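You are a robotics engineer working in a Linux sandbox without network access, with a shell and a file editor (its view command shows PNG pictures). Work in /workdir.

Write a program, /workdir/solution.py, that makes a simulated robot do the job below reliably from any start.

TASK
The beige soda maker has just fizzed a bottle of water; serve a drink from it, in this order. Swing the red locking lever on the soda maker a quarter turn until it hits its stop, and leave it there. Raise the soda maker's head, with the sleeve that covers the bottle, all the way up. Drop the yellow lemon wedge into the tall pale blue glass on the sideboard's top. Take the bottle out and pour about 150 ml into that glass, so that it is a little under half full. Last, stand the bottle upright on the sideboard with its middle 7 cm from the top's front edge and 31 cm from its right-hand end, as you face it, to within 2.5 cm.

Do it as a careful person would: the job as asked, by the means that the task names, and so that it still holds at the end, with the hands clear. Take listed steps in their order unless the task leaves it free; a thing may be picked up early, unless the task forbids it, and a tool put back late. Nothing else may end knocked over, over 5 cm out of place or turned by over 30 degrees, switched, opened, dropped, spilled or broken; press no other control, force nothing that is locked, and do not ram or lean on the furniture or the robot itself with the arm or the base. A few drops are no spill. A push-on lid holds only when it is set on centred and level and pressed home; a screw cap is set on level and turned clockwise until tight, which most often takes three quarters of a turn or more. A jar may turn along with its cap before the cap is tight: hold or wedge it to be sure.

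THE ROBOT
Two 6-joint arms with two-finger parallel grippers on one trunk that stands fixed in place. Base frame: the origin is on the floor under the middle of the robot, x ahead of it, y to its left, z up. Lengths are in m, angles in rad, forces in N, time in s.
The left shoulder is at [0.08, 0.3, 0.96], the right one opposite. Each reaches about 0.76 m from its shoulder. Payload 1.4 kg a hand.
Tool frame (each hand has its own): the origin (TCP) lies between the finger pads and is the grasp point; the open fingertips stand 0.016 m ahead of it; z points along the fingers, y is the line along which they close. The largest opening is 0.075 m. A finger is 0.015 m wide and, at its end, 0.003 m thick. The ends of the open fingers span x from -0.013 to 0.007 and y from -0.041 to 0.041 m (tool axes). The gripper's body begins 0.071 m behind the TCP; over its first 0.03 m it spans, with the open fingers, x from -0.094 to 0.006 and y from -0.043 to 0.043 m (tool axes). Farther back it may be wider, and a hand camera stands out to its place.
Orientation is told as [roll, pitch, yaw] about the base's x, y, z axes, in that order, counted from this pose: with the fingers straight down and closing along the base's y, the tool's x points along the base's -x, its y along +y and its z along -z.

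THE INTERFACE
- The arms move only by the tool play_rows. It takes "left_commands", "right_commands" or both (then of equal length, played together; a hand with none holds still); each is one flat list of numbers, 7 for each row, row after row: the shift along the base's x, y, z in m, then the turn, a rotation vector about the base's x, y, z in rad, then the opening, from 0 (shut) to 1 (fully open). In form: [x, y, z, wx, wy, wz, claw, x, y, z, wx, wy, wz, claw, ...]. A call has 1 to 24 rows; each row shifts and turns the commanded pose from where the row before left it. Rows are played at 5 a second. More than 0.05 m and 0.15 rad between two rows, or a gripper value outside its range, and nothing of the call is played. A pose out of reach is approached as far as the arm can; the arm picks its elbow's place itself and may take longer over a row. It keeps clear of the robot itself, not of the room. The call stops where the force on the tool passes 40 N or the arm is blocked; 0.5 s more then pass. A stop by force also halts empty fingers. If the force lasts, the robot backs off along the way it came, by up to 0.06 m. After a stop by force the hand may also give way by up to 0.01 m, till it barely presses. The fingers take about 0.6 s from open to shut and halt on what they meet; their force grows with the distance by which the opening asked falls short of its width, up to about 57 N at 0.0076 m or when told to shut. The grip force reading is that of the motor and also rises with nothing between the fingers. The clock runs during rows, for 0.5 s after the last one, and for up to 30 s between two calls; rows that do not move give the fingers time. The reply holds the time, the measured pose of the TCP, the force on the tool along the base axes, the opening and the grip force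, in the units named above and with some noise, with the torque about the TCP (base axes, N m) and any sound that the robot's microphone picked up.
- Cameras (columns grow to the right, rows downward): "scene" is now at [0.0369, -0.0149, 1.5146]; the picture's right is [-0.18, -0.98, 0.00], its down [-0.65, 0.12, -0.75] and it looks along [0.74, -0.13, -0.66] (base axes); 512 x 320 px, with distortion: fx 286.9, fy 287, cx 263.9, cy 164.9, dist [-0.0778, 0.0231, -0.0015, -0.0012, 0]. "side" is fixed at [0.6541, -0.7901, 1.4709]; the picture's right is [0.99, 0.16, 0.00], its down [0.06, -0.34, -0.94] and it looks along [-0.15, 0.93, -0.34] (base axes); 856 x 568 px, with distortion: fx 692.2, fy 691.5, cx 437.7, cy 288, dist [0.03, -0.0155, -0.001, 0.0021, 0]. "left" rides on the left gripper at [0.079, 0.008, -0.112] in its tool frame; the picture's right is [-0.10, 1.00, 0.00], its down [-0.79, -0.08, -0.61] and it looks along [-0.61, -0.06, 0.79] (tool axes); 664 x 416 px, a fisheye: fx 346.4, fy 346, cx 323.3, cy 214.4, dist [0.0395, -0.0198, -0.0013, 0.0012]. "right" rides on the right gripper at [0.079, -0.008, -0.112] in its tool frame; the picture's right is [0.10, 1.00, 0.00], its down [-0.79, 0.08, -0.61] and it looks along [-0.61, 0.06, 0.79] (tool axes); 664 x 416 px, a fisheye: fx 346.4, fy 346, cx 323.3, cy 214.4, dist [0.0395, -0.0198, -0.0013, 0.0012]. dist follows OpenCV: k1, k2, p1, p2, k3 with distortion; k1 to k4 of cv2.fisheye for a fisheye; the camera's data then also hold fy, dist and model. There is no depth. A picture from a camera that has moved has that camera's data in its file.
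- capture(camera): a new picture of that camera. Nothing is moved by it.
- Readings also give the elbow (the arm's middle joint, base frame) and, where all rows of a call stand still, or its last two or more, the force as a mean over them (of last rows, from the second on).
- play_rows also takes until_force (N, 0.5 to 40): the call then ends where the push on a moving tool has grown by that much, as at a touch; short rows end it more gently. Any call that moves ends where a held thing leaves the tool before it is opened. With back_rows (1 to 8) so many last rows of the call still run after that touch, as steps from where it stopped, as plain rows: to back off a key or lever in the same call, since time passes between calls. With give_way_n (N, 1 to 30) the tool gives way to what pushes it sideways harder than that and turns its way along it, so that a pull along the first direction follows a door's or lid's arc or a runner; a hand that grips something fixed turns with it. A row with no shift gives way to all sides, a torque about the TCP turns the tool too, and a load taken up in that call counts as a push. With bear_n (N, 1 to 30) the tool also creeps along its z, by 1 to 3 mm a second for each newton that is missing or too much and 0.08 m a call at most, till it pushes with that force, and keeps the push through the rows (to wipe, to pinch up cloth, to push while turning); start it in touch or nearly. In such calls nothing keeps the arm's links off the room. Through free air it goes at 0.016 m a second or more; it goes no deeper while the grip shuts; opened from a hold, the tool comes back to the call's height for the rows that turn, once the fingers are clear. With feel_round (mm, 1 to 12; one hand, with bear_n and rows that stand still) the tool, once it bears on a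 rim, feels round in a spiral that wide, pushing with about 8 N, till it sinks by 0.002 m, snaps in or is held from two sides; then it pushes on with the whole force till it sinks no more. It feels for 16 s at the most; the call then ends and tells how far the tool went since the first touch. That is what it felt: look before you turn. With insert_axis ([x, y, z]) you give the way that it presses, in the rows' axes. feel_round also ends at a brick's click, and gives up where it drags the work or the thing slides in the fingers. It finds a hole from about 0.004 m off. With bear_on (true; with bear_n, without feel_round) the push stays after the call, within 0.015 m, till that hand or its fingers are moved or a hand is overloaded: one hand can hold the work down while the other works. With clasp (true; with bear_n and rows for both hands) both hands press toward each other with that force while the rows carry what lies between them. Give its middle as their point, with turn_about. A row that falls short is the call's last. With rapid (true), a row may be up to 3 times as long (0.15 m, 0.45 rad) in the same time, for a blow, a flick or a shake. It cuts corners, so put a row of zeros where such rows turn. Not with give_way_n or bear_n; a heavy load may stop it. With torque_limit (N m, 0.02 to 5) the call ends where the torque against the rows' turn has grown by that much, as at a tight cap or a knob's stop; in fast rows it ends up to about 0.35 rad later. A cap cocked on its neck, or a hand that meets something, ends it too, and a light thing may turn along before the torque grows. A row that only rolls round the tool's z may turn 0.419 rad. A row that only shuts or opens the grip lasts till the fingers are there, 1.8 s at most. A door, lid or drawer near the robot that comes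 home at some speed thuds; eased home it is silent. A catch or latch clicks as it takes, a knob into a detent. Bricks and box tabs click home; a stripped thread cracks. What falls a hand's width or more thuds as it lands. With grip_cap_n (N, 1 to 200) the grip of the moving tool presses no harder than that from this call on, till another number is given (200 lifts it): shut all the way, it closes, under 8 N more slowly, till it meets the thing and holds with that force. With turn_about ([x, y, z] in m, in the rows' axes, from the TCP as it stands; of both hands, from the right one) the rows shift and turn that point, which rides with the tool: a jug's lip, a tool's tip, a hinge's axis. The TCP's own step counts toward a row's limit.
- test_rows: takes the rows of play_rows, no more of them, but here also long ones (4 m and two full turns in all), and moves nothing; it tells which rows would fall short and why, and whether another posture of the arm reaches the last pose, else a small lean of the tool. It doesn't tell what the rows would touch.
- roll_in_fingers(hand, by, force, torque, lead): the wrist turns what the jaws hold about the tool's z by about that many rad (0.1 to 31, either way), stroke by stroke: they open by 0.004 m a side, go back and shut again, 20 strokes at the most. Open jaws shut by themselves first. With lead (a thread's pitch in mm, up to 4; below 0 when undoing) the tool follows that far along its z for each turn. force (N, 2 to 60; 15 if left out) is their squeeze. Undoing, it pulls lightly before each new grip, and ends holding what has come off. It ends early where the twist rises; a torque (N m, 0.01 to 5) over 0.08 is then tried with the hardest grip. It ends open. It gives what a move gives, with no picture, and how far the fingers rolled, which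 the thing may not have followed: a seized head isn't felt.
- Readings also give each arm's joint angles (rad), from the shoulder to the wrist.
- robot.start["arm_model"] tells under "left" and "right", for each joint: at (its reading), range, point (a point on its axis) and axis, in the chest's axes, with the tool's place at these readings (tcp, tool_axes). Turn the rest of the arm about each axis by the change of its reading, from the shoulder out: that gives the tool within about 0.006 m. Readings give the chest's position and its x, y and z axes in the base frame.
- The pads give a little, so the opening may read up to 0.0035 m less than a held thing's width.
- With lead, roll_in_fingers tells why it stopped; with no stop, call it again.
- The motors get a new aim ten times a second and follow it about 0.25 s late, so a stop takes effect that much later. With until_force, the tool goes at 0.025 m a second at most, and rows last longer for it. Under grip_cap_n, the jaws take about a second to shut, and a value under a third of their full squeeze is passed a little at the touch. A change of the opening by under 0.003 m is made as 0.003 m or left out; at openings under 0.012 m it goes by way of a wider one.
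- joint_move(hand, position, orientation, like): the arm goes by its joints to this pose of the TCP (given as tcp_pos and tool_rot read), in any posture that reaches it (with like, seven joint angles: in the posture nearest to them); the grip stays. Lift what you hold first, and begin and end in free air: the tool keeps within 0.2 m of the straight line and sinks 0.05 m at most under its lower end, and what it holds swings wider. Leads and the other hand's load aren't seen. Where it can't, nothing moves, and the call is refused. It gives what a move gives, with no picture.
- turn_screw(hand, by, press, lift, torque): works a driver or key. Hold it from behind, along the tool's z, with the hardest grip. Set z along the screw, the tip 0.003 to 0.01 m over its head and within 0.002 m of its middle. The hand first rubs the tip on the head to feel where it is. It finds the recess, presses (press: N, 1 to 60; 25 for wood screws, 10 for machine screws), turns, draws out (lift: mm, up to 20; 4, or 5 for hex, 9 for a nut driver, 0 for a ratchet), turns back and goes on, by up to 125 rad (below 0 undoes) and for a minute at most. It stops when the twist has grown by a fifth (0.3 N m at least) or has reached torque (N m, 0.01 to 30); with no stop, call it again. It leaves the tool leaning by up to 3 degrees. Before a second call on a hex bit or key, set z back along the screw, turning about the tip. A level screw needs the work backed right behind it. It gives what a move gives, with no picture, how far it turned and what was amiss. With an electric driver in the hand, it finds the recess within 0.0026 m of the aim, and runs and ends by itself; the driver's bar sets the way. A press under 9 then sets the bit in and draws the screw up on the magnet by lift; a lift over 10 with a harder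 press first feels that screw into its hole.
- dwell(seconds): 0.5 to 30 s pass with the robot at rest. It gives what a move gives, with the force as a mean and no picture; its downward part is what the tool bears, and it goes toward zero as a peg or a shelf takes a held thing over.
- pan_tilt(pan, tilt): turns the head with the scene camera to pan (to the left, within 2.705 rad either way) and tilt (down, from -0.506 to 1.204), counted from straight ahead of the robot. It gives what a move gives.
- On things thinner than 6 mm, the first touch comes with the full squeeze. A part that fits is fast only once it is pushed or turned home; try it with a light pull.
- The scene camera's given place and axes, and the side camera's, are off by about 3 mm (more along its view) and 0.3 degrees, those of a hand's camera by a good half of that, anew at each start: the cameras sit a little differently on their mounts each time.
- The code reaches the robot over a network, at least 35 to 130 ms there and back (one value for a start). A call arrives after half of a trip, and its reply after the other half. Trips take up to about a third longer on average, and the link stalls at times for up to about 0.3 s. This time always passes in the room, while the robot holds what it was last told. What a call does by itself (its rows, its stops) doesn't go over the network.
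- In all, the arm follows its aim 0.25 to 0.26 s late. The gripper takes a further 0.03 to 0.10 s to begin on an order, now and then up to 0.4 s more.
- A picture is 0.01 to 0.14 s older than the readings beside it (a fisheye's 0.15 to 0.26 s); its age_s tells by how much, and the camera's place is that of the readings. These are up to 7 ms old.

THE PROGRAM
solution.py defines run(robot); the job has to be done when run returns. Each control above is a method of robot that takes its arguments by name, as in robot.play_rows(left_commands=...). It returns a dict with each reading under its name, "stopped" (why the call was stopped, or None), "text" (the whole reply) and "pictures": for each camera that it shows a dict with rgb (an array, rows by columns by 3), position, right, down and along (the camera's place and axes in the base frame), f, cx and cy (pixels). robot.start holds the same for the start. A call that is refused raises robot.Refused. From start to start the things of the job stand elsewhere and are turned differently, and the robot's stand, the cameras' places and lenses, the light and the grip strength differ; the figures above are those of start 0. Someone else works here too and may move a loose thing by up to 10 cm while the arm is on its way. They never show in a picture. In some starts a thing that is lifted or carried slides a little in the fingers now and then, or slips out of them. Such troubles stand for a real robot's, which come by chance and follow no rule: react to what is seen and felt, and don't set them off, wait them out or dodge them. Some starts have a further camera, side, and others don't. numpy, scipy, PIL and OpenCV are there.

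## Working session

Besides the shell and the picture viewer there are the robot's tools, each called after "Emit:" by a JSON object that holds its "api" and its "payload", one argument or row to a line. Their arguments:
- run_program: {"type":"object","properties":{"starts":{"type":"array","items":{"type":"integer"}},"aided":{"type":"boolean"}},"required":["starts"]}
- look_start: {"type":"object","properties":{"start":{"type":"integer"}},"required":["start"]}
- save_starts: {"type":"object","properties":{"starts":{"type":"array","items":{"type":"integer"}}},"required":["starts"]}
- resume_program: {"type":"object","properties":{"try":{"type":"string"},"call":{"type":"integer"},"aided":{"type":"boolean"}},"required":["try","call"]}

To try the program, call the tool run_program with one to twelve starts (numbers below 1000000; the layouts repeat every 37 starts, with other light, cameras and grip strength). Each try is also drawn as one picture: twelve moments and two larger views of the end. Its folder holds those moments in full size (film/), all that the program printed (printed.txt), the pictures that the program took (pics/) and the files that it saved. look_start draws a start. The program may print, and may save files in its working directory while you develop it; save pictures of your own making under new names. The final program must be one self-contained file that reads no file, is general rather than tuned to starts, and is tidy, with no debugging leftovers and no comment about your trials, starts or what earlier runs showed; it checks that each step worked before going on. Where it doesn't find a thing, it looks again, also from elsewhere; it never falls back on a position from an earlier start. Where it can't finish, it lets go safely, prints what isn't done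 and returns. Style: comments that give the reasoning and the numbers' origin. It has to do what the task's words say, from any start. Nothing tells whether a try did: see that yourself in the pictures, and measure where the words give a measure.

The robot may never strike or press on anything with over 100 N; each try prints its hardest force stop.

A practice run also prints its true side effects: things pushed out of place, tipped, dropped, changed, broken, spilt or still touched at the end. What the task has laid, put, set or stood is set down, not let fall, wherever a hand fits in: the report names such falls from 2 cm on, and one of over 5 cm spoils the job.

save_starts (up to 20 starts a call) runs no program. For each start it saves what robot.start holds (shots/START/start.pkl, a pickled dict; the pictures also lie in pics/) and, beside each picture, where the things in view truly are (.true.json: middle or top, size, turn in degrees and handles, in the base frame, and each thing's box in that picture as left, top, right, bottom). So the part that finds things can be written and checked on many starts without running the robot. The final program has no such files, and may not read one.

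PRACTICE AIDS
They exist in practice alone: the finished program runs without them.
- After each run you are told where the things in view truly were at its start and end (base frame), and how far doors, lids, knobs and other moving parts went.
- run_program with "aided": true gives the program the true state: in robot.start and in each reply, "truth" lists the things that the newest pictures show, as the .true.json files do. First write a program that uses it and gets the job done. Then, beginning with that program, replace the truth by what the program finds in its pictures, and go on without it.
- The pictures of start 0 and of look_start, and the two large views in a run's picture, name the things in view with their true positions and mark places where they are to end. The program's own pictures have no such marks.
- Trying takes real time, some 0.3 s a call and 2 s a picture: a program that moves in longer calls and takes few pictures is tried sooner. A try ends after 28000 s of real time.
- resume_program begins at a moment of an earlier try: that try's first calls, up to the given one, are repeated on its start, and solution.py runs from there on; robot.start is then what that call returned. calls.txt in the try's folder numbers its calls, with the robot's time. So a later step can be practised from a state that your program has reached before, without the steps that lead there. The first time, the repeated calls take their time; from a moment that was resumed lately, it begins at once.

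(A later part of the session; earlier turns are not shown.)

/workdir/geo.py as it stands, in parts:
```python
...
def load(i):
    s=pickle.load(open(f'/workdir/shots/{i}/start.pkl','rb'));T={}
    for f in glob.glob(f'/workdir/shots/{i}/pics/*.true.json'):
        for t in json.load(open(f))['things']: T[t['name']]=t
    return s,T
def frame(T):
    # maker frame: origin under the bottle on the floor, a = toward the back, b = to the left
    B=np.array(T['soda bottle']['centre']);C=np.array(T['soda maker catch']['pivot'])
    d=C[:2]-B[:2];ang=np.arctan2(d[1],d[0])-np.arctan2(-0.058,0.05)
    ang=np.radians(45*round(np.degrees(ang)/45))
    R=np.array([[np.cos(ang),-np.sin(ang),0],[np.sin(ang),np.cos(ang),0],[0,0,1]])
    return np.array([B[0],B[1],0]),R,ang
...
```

View /workdir/v/a.png

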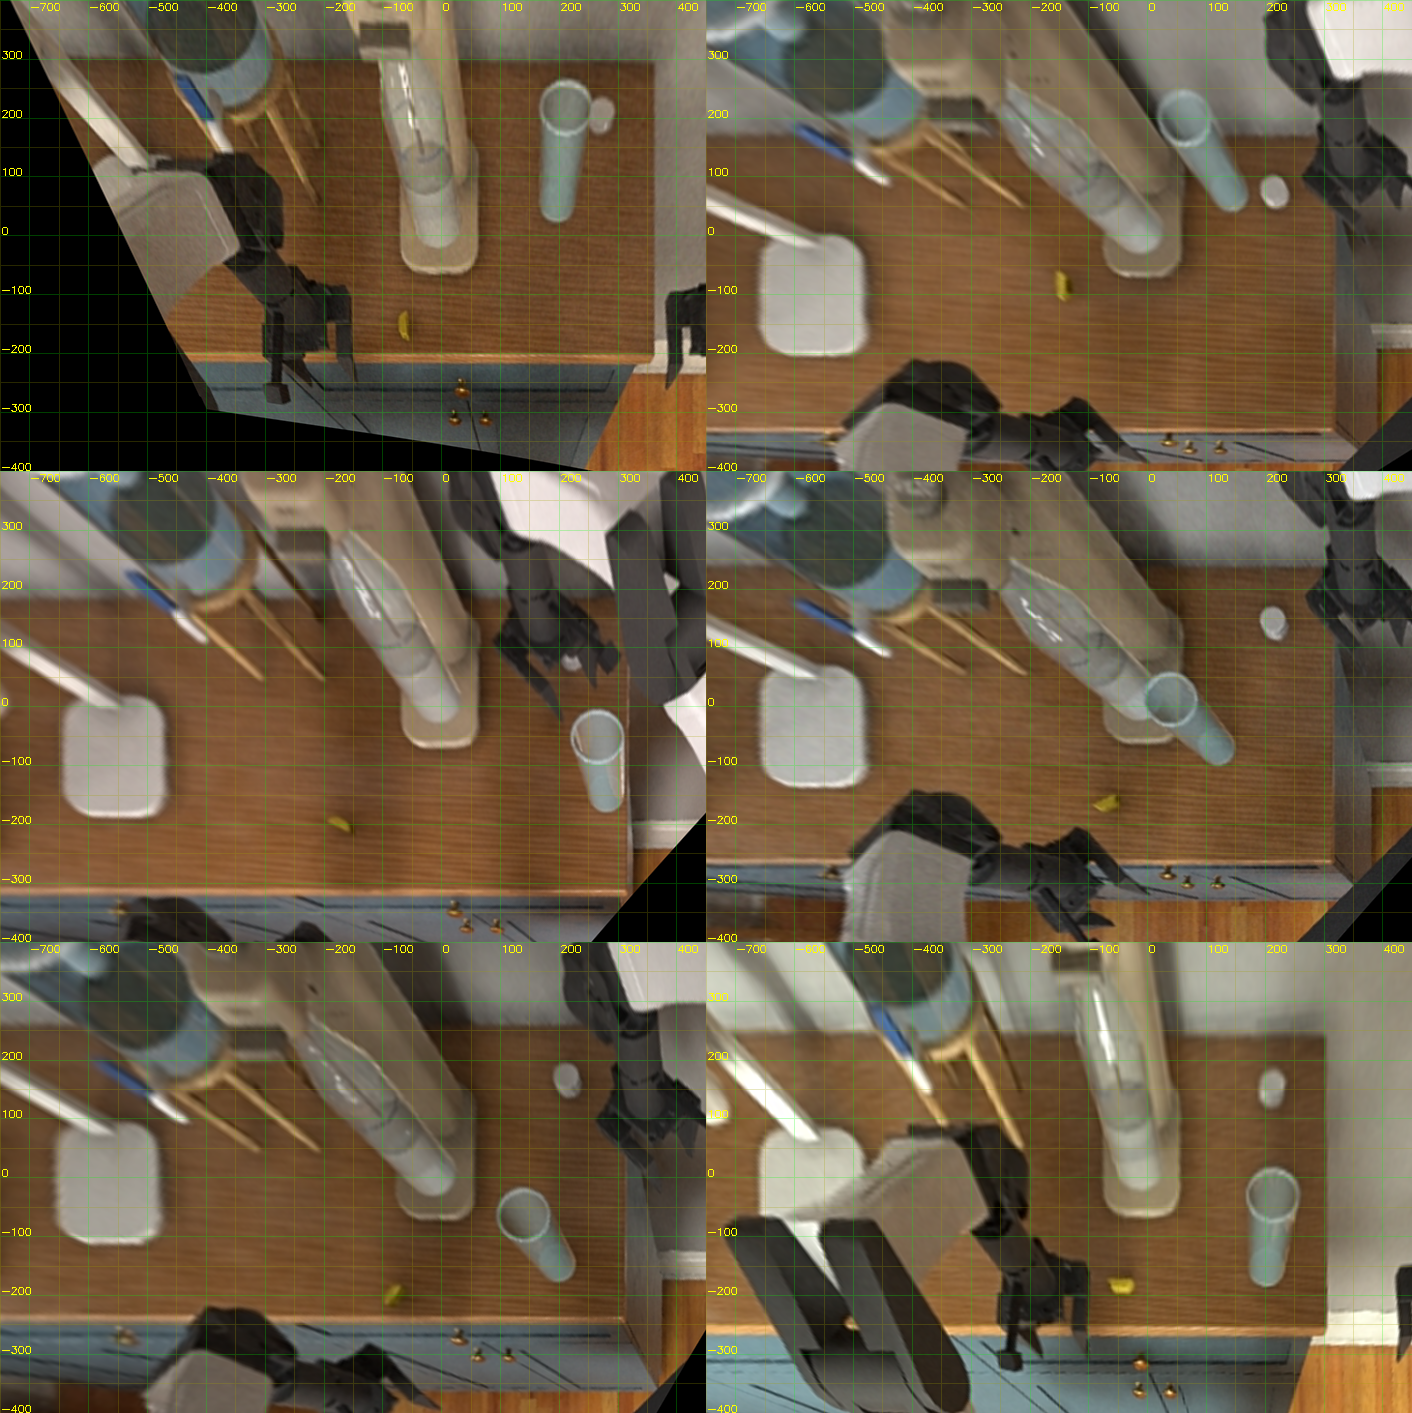

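```bash
mkdir -p /workdir/src; cd /workdir; cat > src/10_geom.py <<'E'
import itertools

import cv2
import numpy as np
from scipy.ndimage import maximum_filter
from scipy.spatial import ConvexHull
from scipy.spatial.transform import Rotation


class Trouble(Exception):
    """A step that can't be done or didn't work."""


# ---------------------------------------------------------------- small geometry

UP = np.array([0.0, 0.0, 1.0])
deg = np.radians


def unit(v):
    return v / (np.linalg.norm(v, axis=-1, keepdims=True) + 1e-12)


def turn(v):
    return Rotation.from_rotvec(v).as_matrix()


def turn_of(R):
    return Rotation.from_matrix(R).as_rotvec()


def about(axis, angle):
    """Rotation about the x (0), y (1) or z (2) axis; the angle may be an array."""
    c, s = np.cos(angle), np.sin(angle)
    R = np.zeros(np.shape(angle) + (3, 3))
    i, j = (axis + 1) % 3, (axis + 2) % 3
    R[..., axis, axis], R[..., i, i], R[..., j, j], R[..., j, i], R[..., i, j] = 1, c, c, s, -s
    return R


def heading(angle):
    return np.array([np.cos(angle), np.sin(angle), 0.0])


def wrap(angle):
    return (angle + np.pi) % (2 * np.pi) - np.pi


FINGERS_DOWN = np.diag([-1.0, 1.0, -1.0])


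def aim(yaw, pitch, roll=0.0):
    """Tool axes with the fingers along yaw, pitch above level; at roll 0 the camera hangs below."""
    return about(2, yaw) @ about(1, -np.pi / 2 - pitch) @ FINGERS_DOWN @ about(2, roll)


def between(a, b, step=0.01, angle=0.06):
    """Poses (place, axes) on the straight way from a to b, without a."""
    d, w = b[0] - a[0], turn_of(b[1] @ a[1].T)
    n = max(1, int(np.ceil(max(np.linalg.norm(d) / step, np.linalg.norm(w) / angle))))
    return [(a[0] + d * k / n, turn(w * k / n) @ a[1]) for k in range(1, n + 1)]


def along(poses, step=0.01, angle=0.06):
    return poses[:1] + [p for a, b in zip(poses, poses[1:]) for p in between(a, b, step, angle)]


# ---------------------------------------------------------------- the arms' kinematics and shape
# Lengths and ranges are those of robot.start["arm_model"], without its idle third joint.

SIDE = {"left": 1.0, "right": -1.0}
UPPER_ARM, FOREARM, FOREARM_KINK, WRIST = 0.264, 0.2522, 0.240, 0.0741
WRIST_TO_TCP = np.array([0.0441, 0.0, 0.1662])
JOINT_LOW = np.array([-2.583, -1.536, 0.035, -1.536, 0.035, -2.059])
JOINT_HIGH = np.array([3.019, 2.059, 3.054, 1.536, 3.107, 2.059])
FULL_GAP = 0.075


def mount(side):
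    return np.array([0.06, 0.3 * SIDE[side], 0.96])


def bearing(side, point):
    d = point - mount(side)
    return np.arctan2(d[1], d[0])


def joints_for(side, poses):
    """Joint angles (elbow up) for each pose, and the spare reach in m (below 0: out of reach)."""
    s = SIDE[side]
    P, R = np.array([p[0] for p in poses]), np.array([p[1] for p in poses])
    W = P - R @ WRIST_TO_TCP - mount(side)
    swing = np.arctan2(W[:, 1], W[:, 0])
    R = about(2, -swing) @ R
    x, z = R[:, :, 0], R[:, :, 2]
    tip = (np.arctan2(z[:, 0], z[:, 2]) + np.pi / 2) % (2 * np.pi) - np.pi / 2
    r, h = np.hypot(W[:, 0], W[:, 1]) - 0.02 - WRIST * np.sin(tip), W[:, 2] - WRIST * np.cos(tip)
    span = np.hypot(r, h)
    bend = np.arccos(np.clip((span ** 2 - UPPER_ARM ** 2 - FOREARM ** 2) / (2 * UPPER_ARM * FOREARM), -1, 1))
    lean = np.arctan2(r, h) - np.arctan2(FOREARM * np.sin(bend), UPPER_ARM + FOREARM * np.cos(bend))
    x0 = np.stack([np.cos(tip), 0 * tip, -np.sin(tip)], 1)
    roll = np.arctan2((x * np.cross(z, x0)).sum(1), (x * x0).sum(1))
    Q = np.stack([-s * swing, lean, bend + FOREARM_KINK, tip - lean - bend - FOREARM_KINK,
                  np.pi / 2 + s * np.arcsin(np.clip(z[:, 1], -1, 1)), -s * roll], 1)
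    # A radian short of a joint's end counts like 0.1 m of reach.
    spare = np.minimum(UPPER_ARM + FOREARM - span, 0.1 * np.minimum(Q - JOINT_LOW, JOINT_HIGH - Q).min(1))
    return Q, spare


def links_at(side, Q):
    """The TCP's places and axes for rows of joint angles, and balls that fill the arm up to the wrist."""
    s, Q = SIDE[side], np.atleast_2d(Q)
    swing = about(2, -s * Q[:, 0])

    def ray_at(angle):
        return (swing @ np.stack([np.sin(angle), 0 * angle, np.cos(angle)], 1)[..., None])[..., 0]

    tip = Q[:, 1] + Q[:, 2] + Q[:, 3]
    shoulder = mount(side) + 0.02 * swing[:, :, 0]
    elbow = shoulder + UPPER_ARM * ray_at(Q[:, 1])
    knuckle = elbow + FOREARM * ray_at(Q[:, 1] + Q[:, 2] - FOREARM_KINK)
    wrist = knuckle + WRIST * ray_at(tip)
    R = swing @ about(1, tip) @ about(0, -s * (Q[:, 4] - np.pi / 2)) @ about(2, -s * Q[:, 5])
    heel, outward = elbow + 0.06 * ray_at(Q[:, 1] + Q[:, 2] - np.pi / 2), ray_at(tip - np.pi / 2)
    balls = [shoulder + (elbow - shoulder) * t for t in (0.35, 0.55, 0.75, 1.0)]
    balls += [heel + (knuckle - heel) * t for t in np.linspace(0, 1, 7)]
    balls += [(knuckle + wrist) / 2, wrist + 0.045 * outward, wrist + 0.07 * outward]
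    return wrist + R @ WRIST_TO_TCP, R, np.stack(balls, 1)


# Radii of those balls, measured in pictures: upper arm, elbow, forearm, wrist and its motor.
LINK_RADII = np.array([0.04] * 3 + [0.055] + [0.04] * 7 + [0.038, 0.04, 0.04])
# Sections of a finger, measured likewise: z, x from, x to, thickness. It is a tapering plate.
FINGER = np.array([[0.016, -0.009, 0.006, 0.003], [-0.012, -0.028, 0.008, 0.007],
                   [-0.055, -0.060, 0.011, 0.024], [-0.080, -0.075, 0.011, 0.024]])


def finger_points(gap, sign, depths=FINGER[:, 0], across=2):
    cut = [[np.interp(-z, -FINGER[:, 0], FINGER[:, k]) for k in (1, 2, 3)] for z in depths]
    return np.array([[x, sign * y, z] for z, (x0, x1, thick) in zip(depths, cut)
                     for x in np.linspace(x0, x1, across) for y in (gap / 2, gap / 2 + thick)])


def hand_balls(side, gap):
    """Balls (x, y, z, radius in the tool frame) that fill a hand: fingers, body, motor and camera."""
    depths = [0.016, 0.004, -0.012, -0.026, -0.04, -0.055, -0.07]
    balls = [[*p, 0.001] for sign in (1, -1) for p in finger_points(gap, sign, depths, 3)]
    balls += [[x, y, -0.086, 0.016] for x in (-0.079, -0.056, -0.032, -0.009) for y in (-0.028, 0, 0.028)]
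    balls += [[-0.044, 0, z, 0.036] for z in (-0.115, -0.145, -0.175)]
    balls += [[x, 0.005 * SIDE[side], -0.122, 0.009] for x in (0.0, 0.017, 0.034, 0.051, 0.068)]
    return np.array(balls + [[0.086, 0.008 * SIDE[side], -0.12, 0.021]])


# ---------------------------------------------------------------- what is in the way

def block(middle, yaw, half_a, half_b, low, high, corner=0.0):
    """An upright box with rounded upright edges, as a row of numbers."""
    return [middle[0], middle[1], yaw, half_a, half_b, low, high, corner]


def post(middle, radius, low, high):
    return block(middle, 0.0, radius, radius, low, high, radius)


def distance_to(blocks, P):
    """Signed distance from each point to the nearest block."""
    x, y, yaw, half_a, half_b, low, high, corner = np.asarray(blocks).T
    dx, dy = P[..., 0, None] - x, P[..., 1, None] - y
    a = np.abs(dx * np.cos(yaw) + dy * np.sin(yaw)) - half_a + corner
    b = np.abs(dy * np.cos(yaw) - dx * np.sin(yaw)) - half_b + corner
    flat = np.hypot(np.maximum(a, 0), np.maximum(b, 0)) + np.minimum(np.maximum(a, b), 0) - corner
    tall = np.maximum(low - P[..., 2, None], P[..., 2, None] - high)
    return (np.hypot(np.maximum(flat, 0), np.maximum(tall, 0)) + np.minimum(np.maximum(flat, tall), 0)).min(-1)


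def clearance(side, Q, balls, blocks):
    """For each row of joint angles, the least gap between the blocks and the arm with these tool balls."""
    P, R, links = links_at(side, Q)
    tool = P[:, None] + balls[:, :3] @ R.transpose(0, 2, 1)
    return np.minimum((distance_to(blocks, tool) - balls[:, 3]).min(1),
                      (distance_to(blocks, links) - LINK_RADII).min(1))


JOINT_WEIGHT = np.array([0.6, 0.55, 0.45, 0.25, 0.2, 0.13])  # m that the hand sweeps per radian


def joint_line(a, b, step=0.015):
    return np.linspace(a, b, 2 + int(np.abs((b - a) * JOINT_WEIGHT).sum() / step))


def find_way(start, goal, room, wanted):
    """Corners of a way through joint space on which room(Q) stays at wanted, or None (RRT-Connect).

    Near an end that has less room than that, the way only has to gain room as it leaves."""
    ends = [(q, room(q[None])[0] - 0.004) for q in (start, goal)]

    def free_steps(a, b):
        Q = joint_line(a, b)
        need = np.min([np.full(len(Q), wanted)] + [had + 0.06 * np.abs((Q - q) * JOINT_WEIGHT).sum(1)
                                                   for q, had in ends], 0)
        bad = np.nonzero(room(Q) < need)[0]
        return Q, len(Q) if not len(bad) else bad[0]

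    def is_free(a, b):
        Q, n = free_steps(a, b)
        return n == len(Q)

    if is_free(start, goal):
        return [start, goal]
    rng = np.random.default_rng(0)
    trees, way = [[(start, -1)], [(goal, -1)]], None
    for k in range(1200):
        target = start + (goal - start) * rng.random() + rng.normal(size=6) * [0.3, 0.6, 0.6, 0.6, 0.4, 0.4]
        target = np.clip(target, JOINT_LOW + 0.08, JOINT_HIGH - 0.08)
        target[2] = max(target[2], FOREARM_KINK + 0.2)
        reached = []
        for tree in (trees[k % 2], trees[1 - k % 2]):
            near = int(np.argmin([np.abs((q - target) * JOINT_WEIGHT).sum() for q, _ in tree]))
            Q, n = free_steps(tree[near][0], target)
            if n < len(Q) and n < 4:
                break
            reached.append(n == len(Q))
            target = Q[n - 1 if n == len(Q) else n - 2]
            tree.append((target, near))
        if len(reached) == 2 and reached[1]:
            halves = []
            for tree in trees:
                chain, i = [], len(tree) - 1
                while i >= 0:
                    chain.append(tree[i][0])
                    i = tree[i][1]
                halves.append(chain)
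            way = halves[0][::-1] + halves[1][1:]
            break
    if way is None:
        return None
    Q = np.concatenate([joint_line(a, b, 0.03) for a, b in zip(way, way[1:])])
    for _ in range(2):  # cut the corners, from either end in turn
        way, i = [Q[0]], 0
        while i < len(Q) - 1:
            i = next((j for j in range(len(Q) - 1, i + 1, -2) if is_free(Q[i], Q[j])), i + 1)
            way.append(Q[i])
        way = way[::-1]
        Q = np.concatenate([joint_line(a, b, 0.03) for a, b in zip(way, way[1:])])
    return way


E
cat > dev/lever_search.py <<'E'
import sys;sys.path[:0]=['/workdir','/workdir/dev']
exec(open('/workdir/src/10_geom.py').read())
from geo import load,frame
def maker_blocks(O,yaw):
    M=about(2,yaw);W=lambda a,b:O+M@[a,b,0]
    return [block(W(0.1075,0),yaw,0.05,0.05,0.86,1.3,0.028),block(W(0.003,0),yaw,0.053,0.04,1.104,1.156,0.025),post(W(0.005,0),0.022,1.15,1.163),
      block(W(-0.06,0),yaw,0.015,0.025,1.122,1.133),post(O,0.04,0.87,1.06),post(O,0.025,1.06,1.11),block(W(0.075,-0.055),yaw,0.032,0.014,1.14,1.153)]
def flag_blocks(O,yaw,th):
    M=about(2,yaw);piv=O+M@[0.05,-0.058,0];u=M@about(2,th)@[0,-1,0]
    return [block(piv+0.006*u,yaw+th,0.004,0.024,1.173,1.197)],[block(piv-0.017*u,yaw+th,0.005,0.023,1.156,1.168)]
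def push(O,yaw,R,gap,sign,r,ths):
    M=about(2,yaw);piv=O+M@[0.05,-0.058,1.188];tip=finger_points(gap,sign,[0.016]);out=[]
    if gap==0: tip=np.r_[tip,finger_points(gap,-sign,[0.016])]
    V=tip@R.T
    for th in ths:
        u=M@about(2,th)@[0,-1,0];n=np.cross(UP,u)*np.sign(r)
        w=np.exp(V@n/0.001);v=(w@V)/w.sum();v[2]=V[:,2].mean()
        out.append((piv+r*u-0.004*n-v,R))
    return out
def best(side,O,yaw,r,ths):
    res=[];B=maker_blocks(O,yaw);az0=bearing(side,O+about(2,yaw)@[0.05,-0.058,0])
    for da in deg(np.arange(-40,41,10)):
      for pitch in deg([-20,-10,0,10,20]):
        for roll in deg([-90,-45,0,45,90]):
          for gap,sign in ((0,1),(0.075,1),(0.075,-1)):
            R=aim(az0+da,pitch,roll);ps=push(O,yaw,R,gap,sign,r,ths);Q,sp=joints_for(side,ps)
            if sp.min()<0.006: continue
            hb=hand_balls(side,gap);c=clearance(side,Q,hb,B).min()
            if c<0: continue
            far=hb[hb[:,2]<0]
            for (p,R),th in zip(ps,ths):
                f,l=flag_blocks(O,yaw,th);P=p+far[:,:3]@R.T
                c=min(c,(distance_to(f,P)-far[:,3]).min()+0.004,(distance_to(l,P)-far[:,3]).min()+0.004)
            res.append((min(c,sp.min()),c,sp.min(),round(np.degrees(az0+da-yaw)),round(np.degrees(pitch)),round(np.degrees(roll)),gap,sign))
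    res.sort(reverse=True)
    return [tuple(round(x*1000) for x in r[:3])+r[3:] for r in res[:2]]
for i in (0,2,5,11,13,14,22,1,10,25,20):
    s,T=load(i);O,M,yaw=frame(T)
    for side in SIDE:
        a=best(side,O,yaw,0.021,deg([0,30,60,90]));b=best(side,O,yaw,0.021,deg([0,30,55]));c=best(side,O,yaw,-0.012,deg([45,70,90]))
        if a or b or c: print(i,side,'A',a,'| A55',b[:1],'| B',c)
E
time python3 dev/lever_search.py
```

```text
0 left A [(6, 6, 6, -20, 0, 90, 0.075, -1), (3, 3, 11, 10, 20, -45, 0.075, 1)] | A55 [(12, 12, 17, -10, 10, 90, 0.075, -1)] | B [(13, 13, 21, -10, 0, 0, 0.075, 1), (12, 12, 25, 10, -10, -90, 0, 1)]
0 right A [(8, 8, 8, 19, 20, 45, 0.075, 1), (6, 9, 6, 19, 20, 90, 0.075, -1)] | A55 [(18, 21, 18, 19, 20, 45, 0.075, 1)] | B [(11, 11, 11, 29, 10, 90, 0, 1), (11, 11, 14, 49, 10, -90, 0, 1)]
2 left A [(6, 6, 11, -19, 0, 90, 0.075, -1), (3, 3, 17, 11, 20, -45, 0.075, 1)] | A55 [(16, 16, 16, 1, 20, 90, 0.075, -1)] | B [(15, 18, 15, 21, -10, -90, 0, 1), (13, 13, 17, 21, 0, 0, 0.075, -1)]
2 right A [] | A55 [(14, 16, 14, 11, 20, 45, 0.075, 1)] | B [(8, 8, 9, 51, 20, -90, 0.075, 1), (8, 10, 8, 11, 10, 45, 0.075, 1)]
5 left A [(1, 1, 7, -5, 20, -45, 0.075, 1)] | A55 [(8, 8, 8, -15, 20, 90, 0.075, -1)] | B [(7, 7, 19, -5, 0, -90, 0.075, 1), (7, 7, 13, 5, 0, -90, 0.075, 1)]
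5 right A [(14, 14, 14, 55, 0, -90, 0.075, -1), (13, 13, 21, 35, 20, 45, 0.075, -1)] | A55 [(25, 25, 33, 45, 0, -90, 0.075, -1)] | B [(17, 17, 24, 25, 0, 90, 0, 1), (16, 16, 27, 45, 0, -90, 0, 1)]
11 left A [] | A55 [(1, 1, 14, -19, 20, 90, 0.075, -1)] | B [(7, 7, 9, 1, 0, -90, 0.075, 1), (7, 7, 10, 21, 0, -90, 0, 1)]
13 left A [(1, 1, 9, -5, 20, -45, 0.075, 1)] | A55 [(7, 7, 15, -15, 20, 90, 0.075, -1)] | B [(7, 7, 10, 5, 0, -90, 0.075, 1), (7, 7, 9, -5, 0, -90, 0.075, 1)]
14 right A [(9, 9, 17, 24, 20, 0, 0, 1), (8, 10, 8, 24, 20, 45, 0, 1)] | A55 [(24, 24, 25, 34, 20, -45, 0, 1)] | B [(16, 16, 18, 44, 0, -90, 0, 1), (15, 15, 19, 14, 0, 45, 0.075, 1)]
22 left A [] | A55 [] | B [(2, 2, 12, 2, 10, 0, 0.075, -1)]
22 right A [(14, 14, 24, 31, 0, 90, 0.075, 1), (14, 14, 15, 61, 0, -90, 0.075, -1)] | A55 [(26, 26, 26, 31, 10, 45, 0.075, 1)] | B [(18, 18, 20, 31, -10, -90, 0, 1), (18, 18, 19, 41, -10, -90, 0, 1)]
1 left A [(14, 14, 23, 34, 0, 90, 0.075, 1), (14, 14, 34, 54, 0, -90, 0.075, -1)] | A55 [(26, 26, 29, 34, 0, 90, 0.075, 1)] | B [(18, 18, 20, 24, -10, 45, 0.075, 1), (18, 18, 40, 34, -10, -90, 0, 1)]
1 right A [(14, 14, 49, 29, 0, 90, 0.075, 1), (14, 14, 49, 29, 0, 90, 0, 1)] | A55 [(26, 26, 49, 29, 0, 90, 0, 1)] | B [(18, 18, 46, 29, -10, 45, 0.075, 1), (18, 18, 27, 29, -10, 90, 0, 1)]
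10 right A [(14, 14, 49, 27, 0, 90, 0, 1), (14, 14, 46, 27, 0, 90, 0.075, -1)] | A55 [(26, 26, 49, 27, 0, 90, 0, 1)] | B [(18, 18, 44, 27, -10, 45, 0.075, 1), (18, 18, 39, 27, -10, 90, 0, 1)]
25 right A [(14, 14, 49, 73, 0, 90, 0, 1), (14, 14, 49, 73, 0, -90, 0.075, 1)] | A55 [(26, 26, 49, 33, 0, 90, 0.075, -1)] | B [(19, 19, 35, 43, -10, -45, 0.075, 1), (18, 18, 80, 23, -10, 45, 0.075, 1)]
20 right A [(14, 14, 49, 28, 0, 90, 0.075, -1), (14, 14, 49, 28, 0, 90, 0, 1)] | A55 [(26, 26, 49, 28, 0, 90, 0.075, -1)] | B [(19, 19, 46, 38, -10, -45, 0.075, 1), (18, 18, 84, 28, -10, 45, 0.075, 1)]
real	0m24.695s
user	0m24.710s
sys	0m0.092s
```

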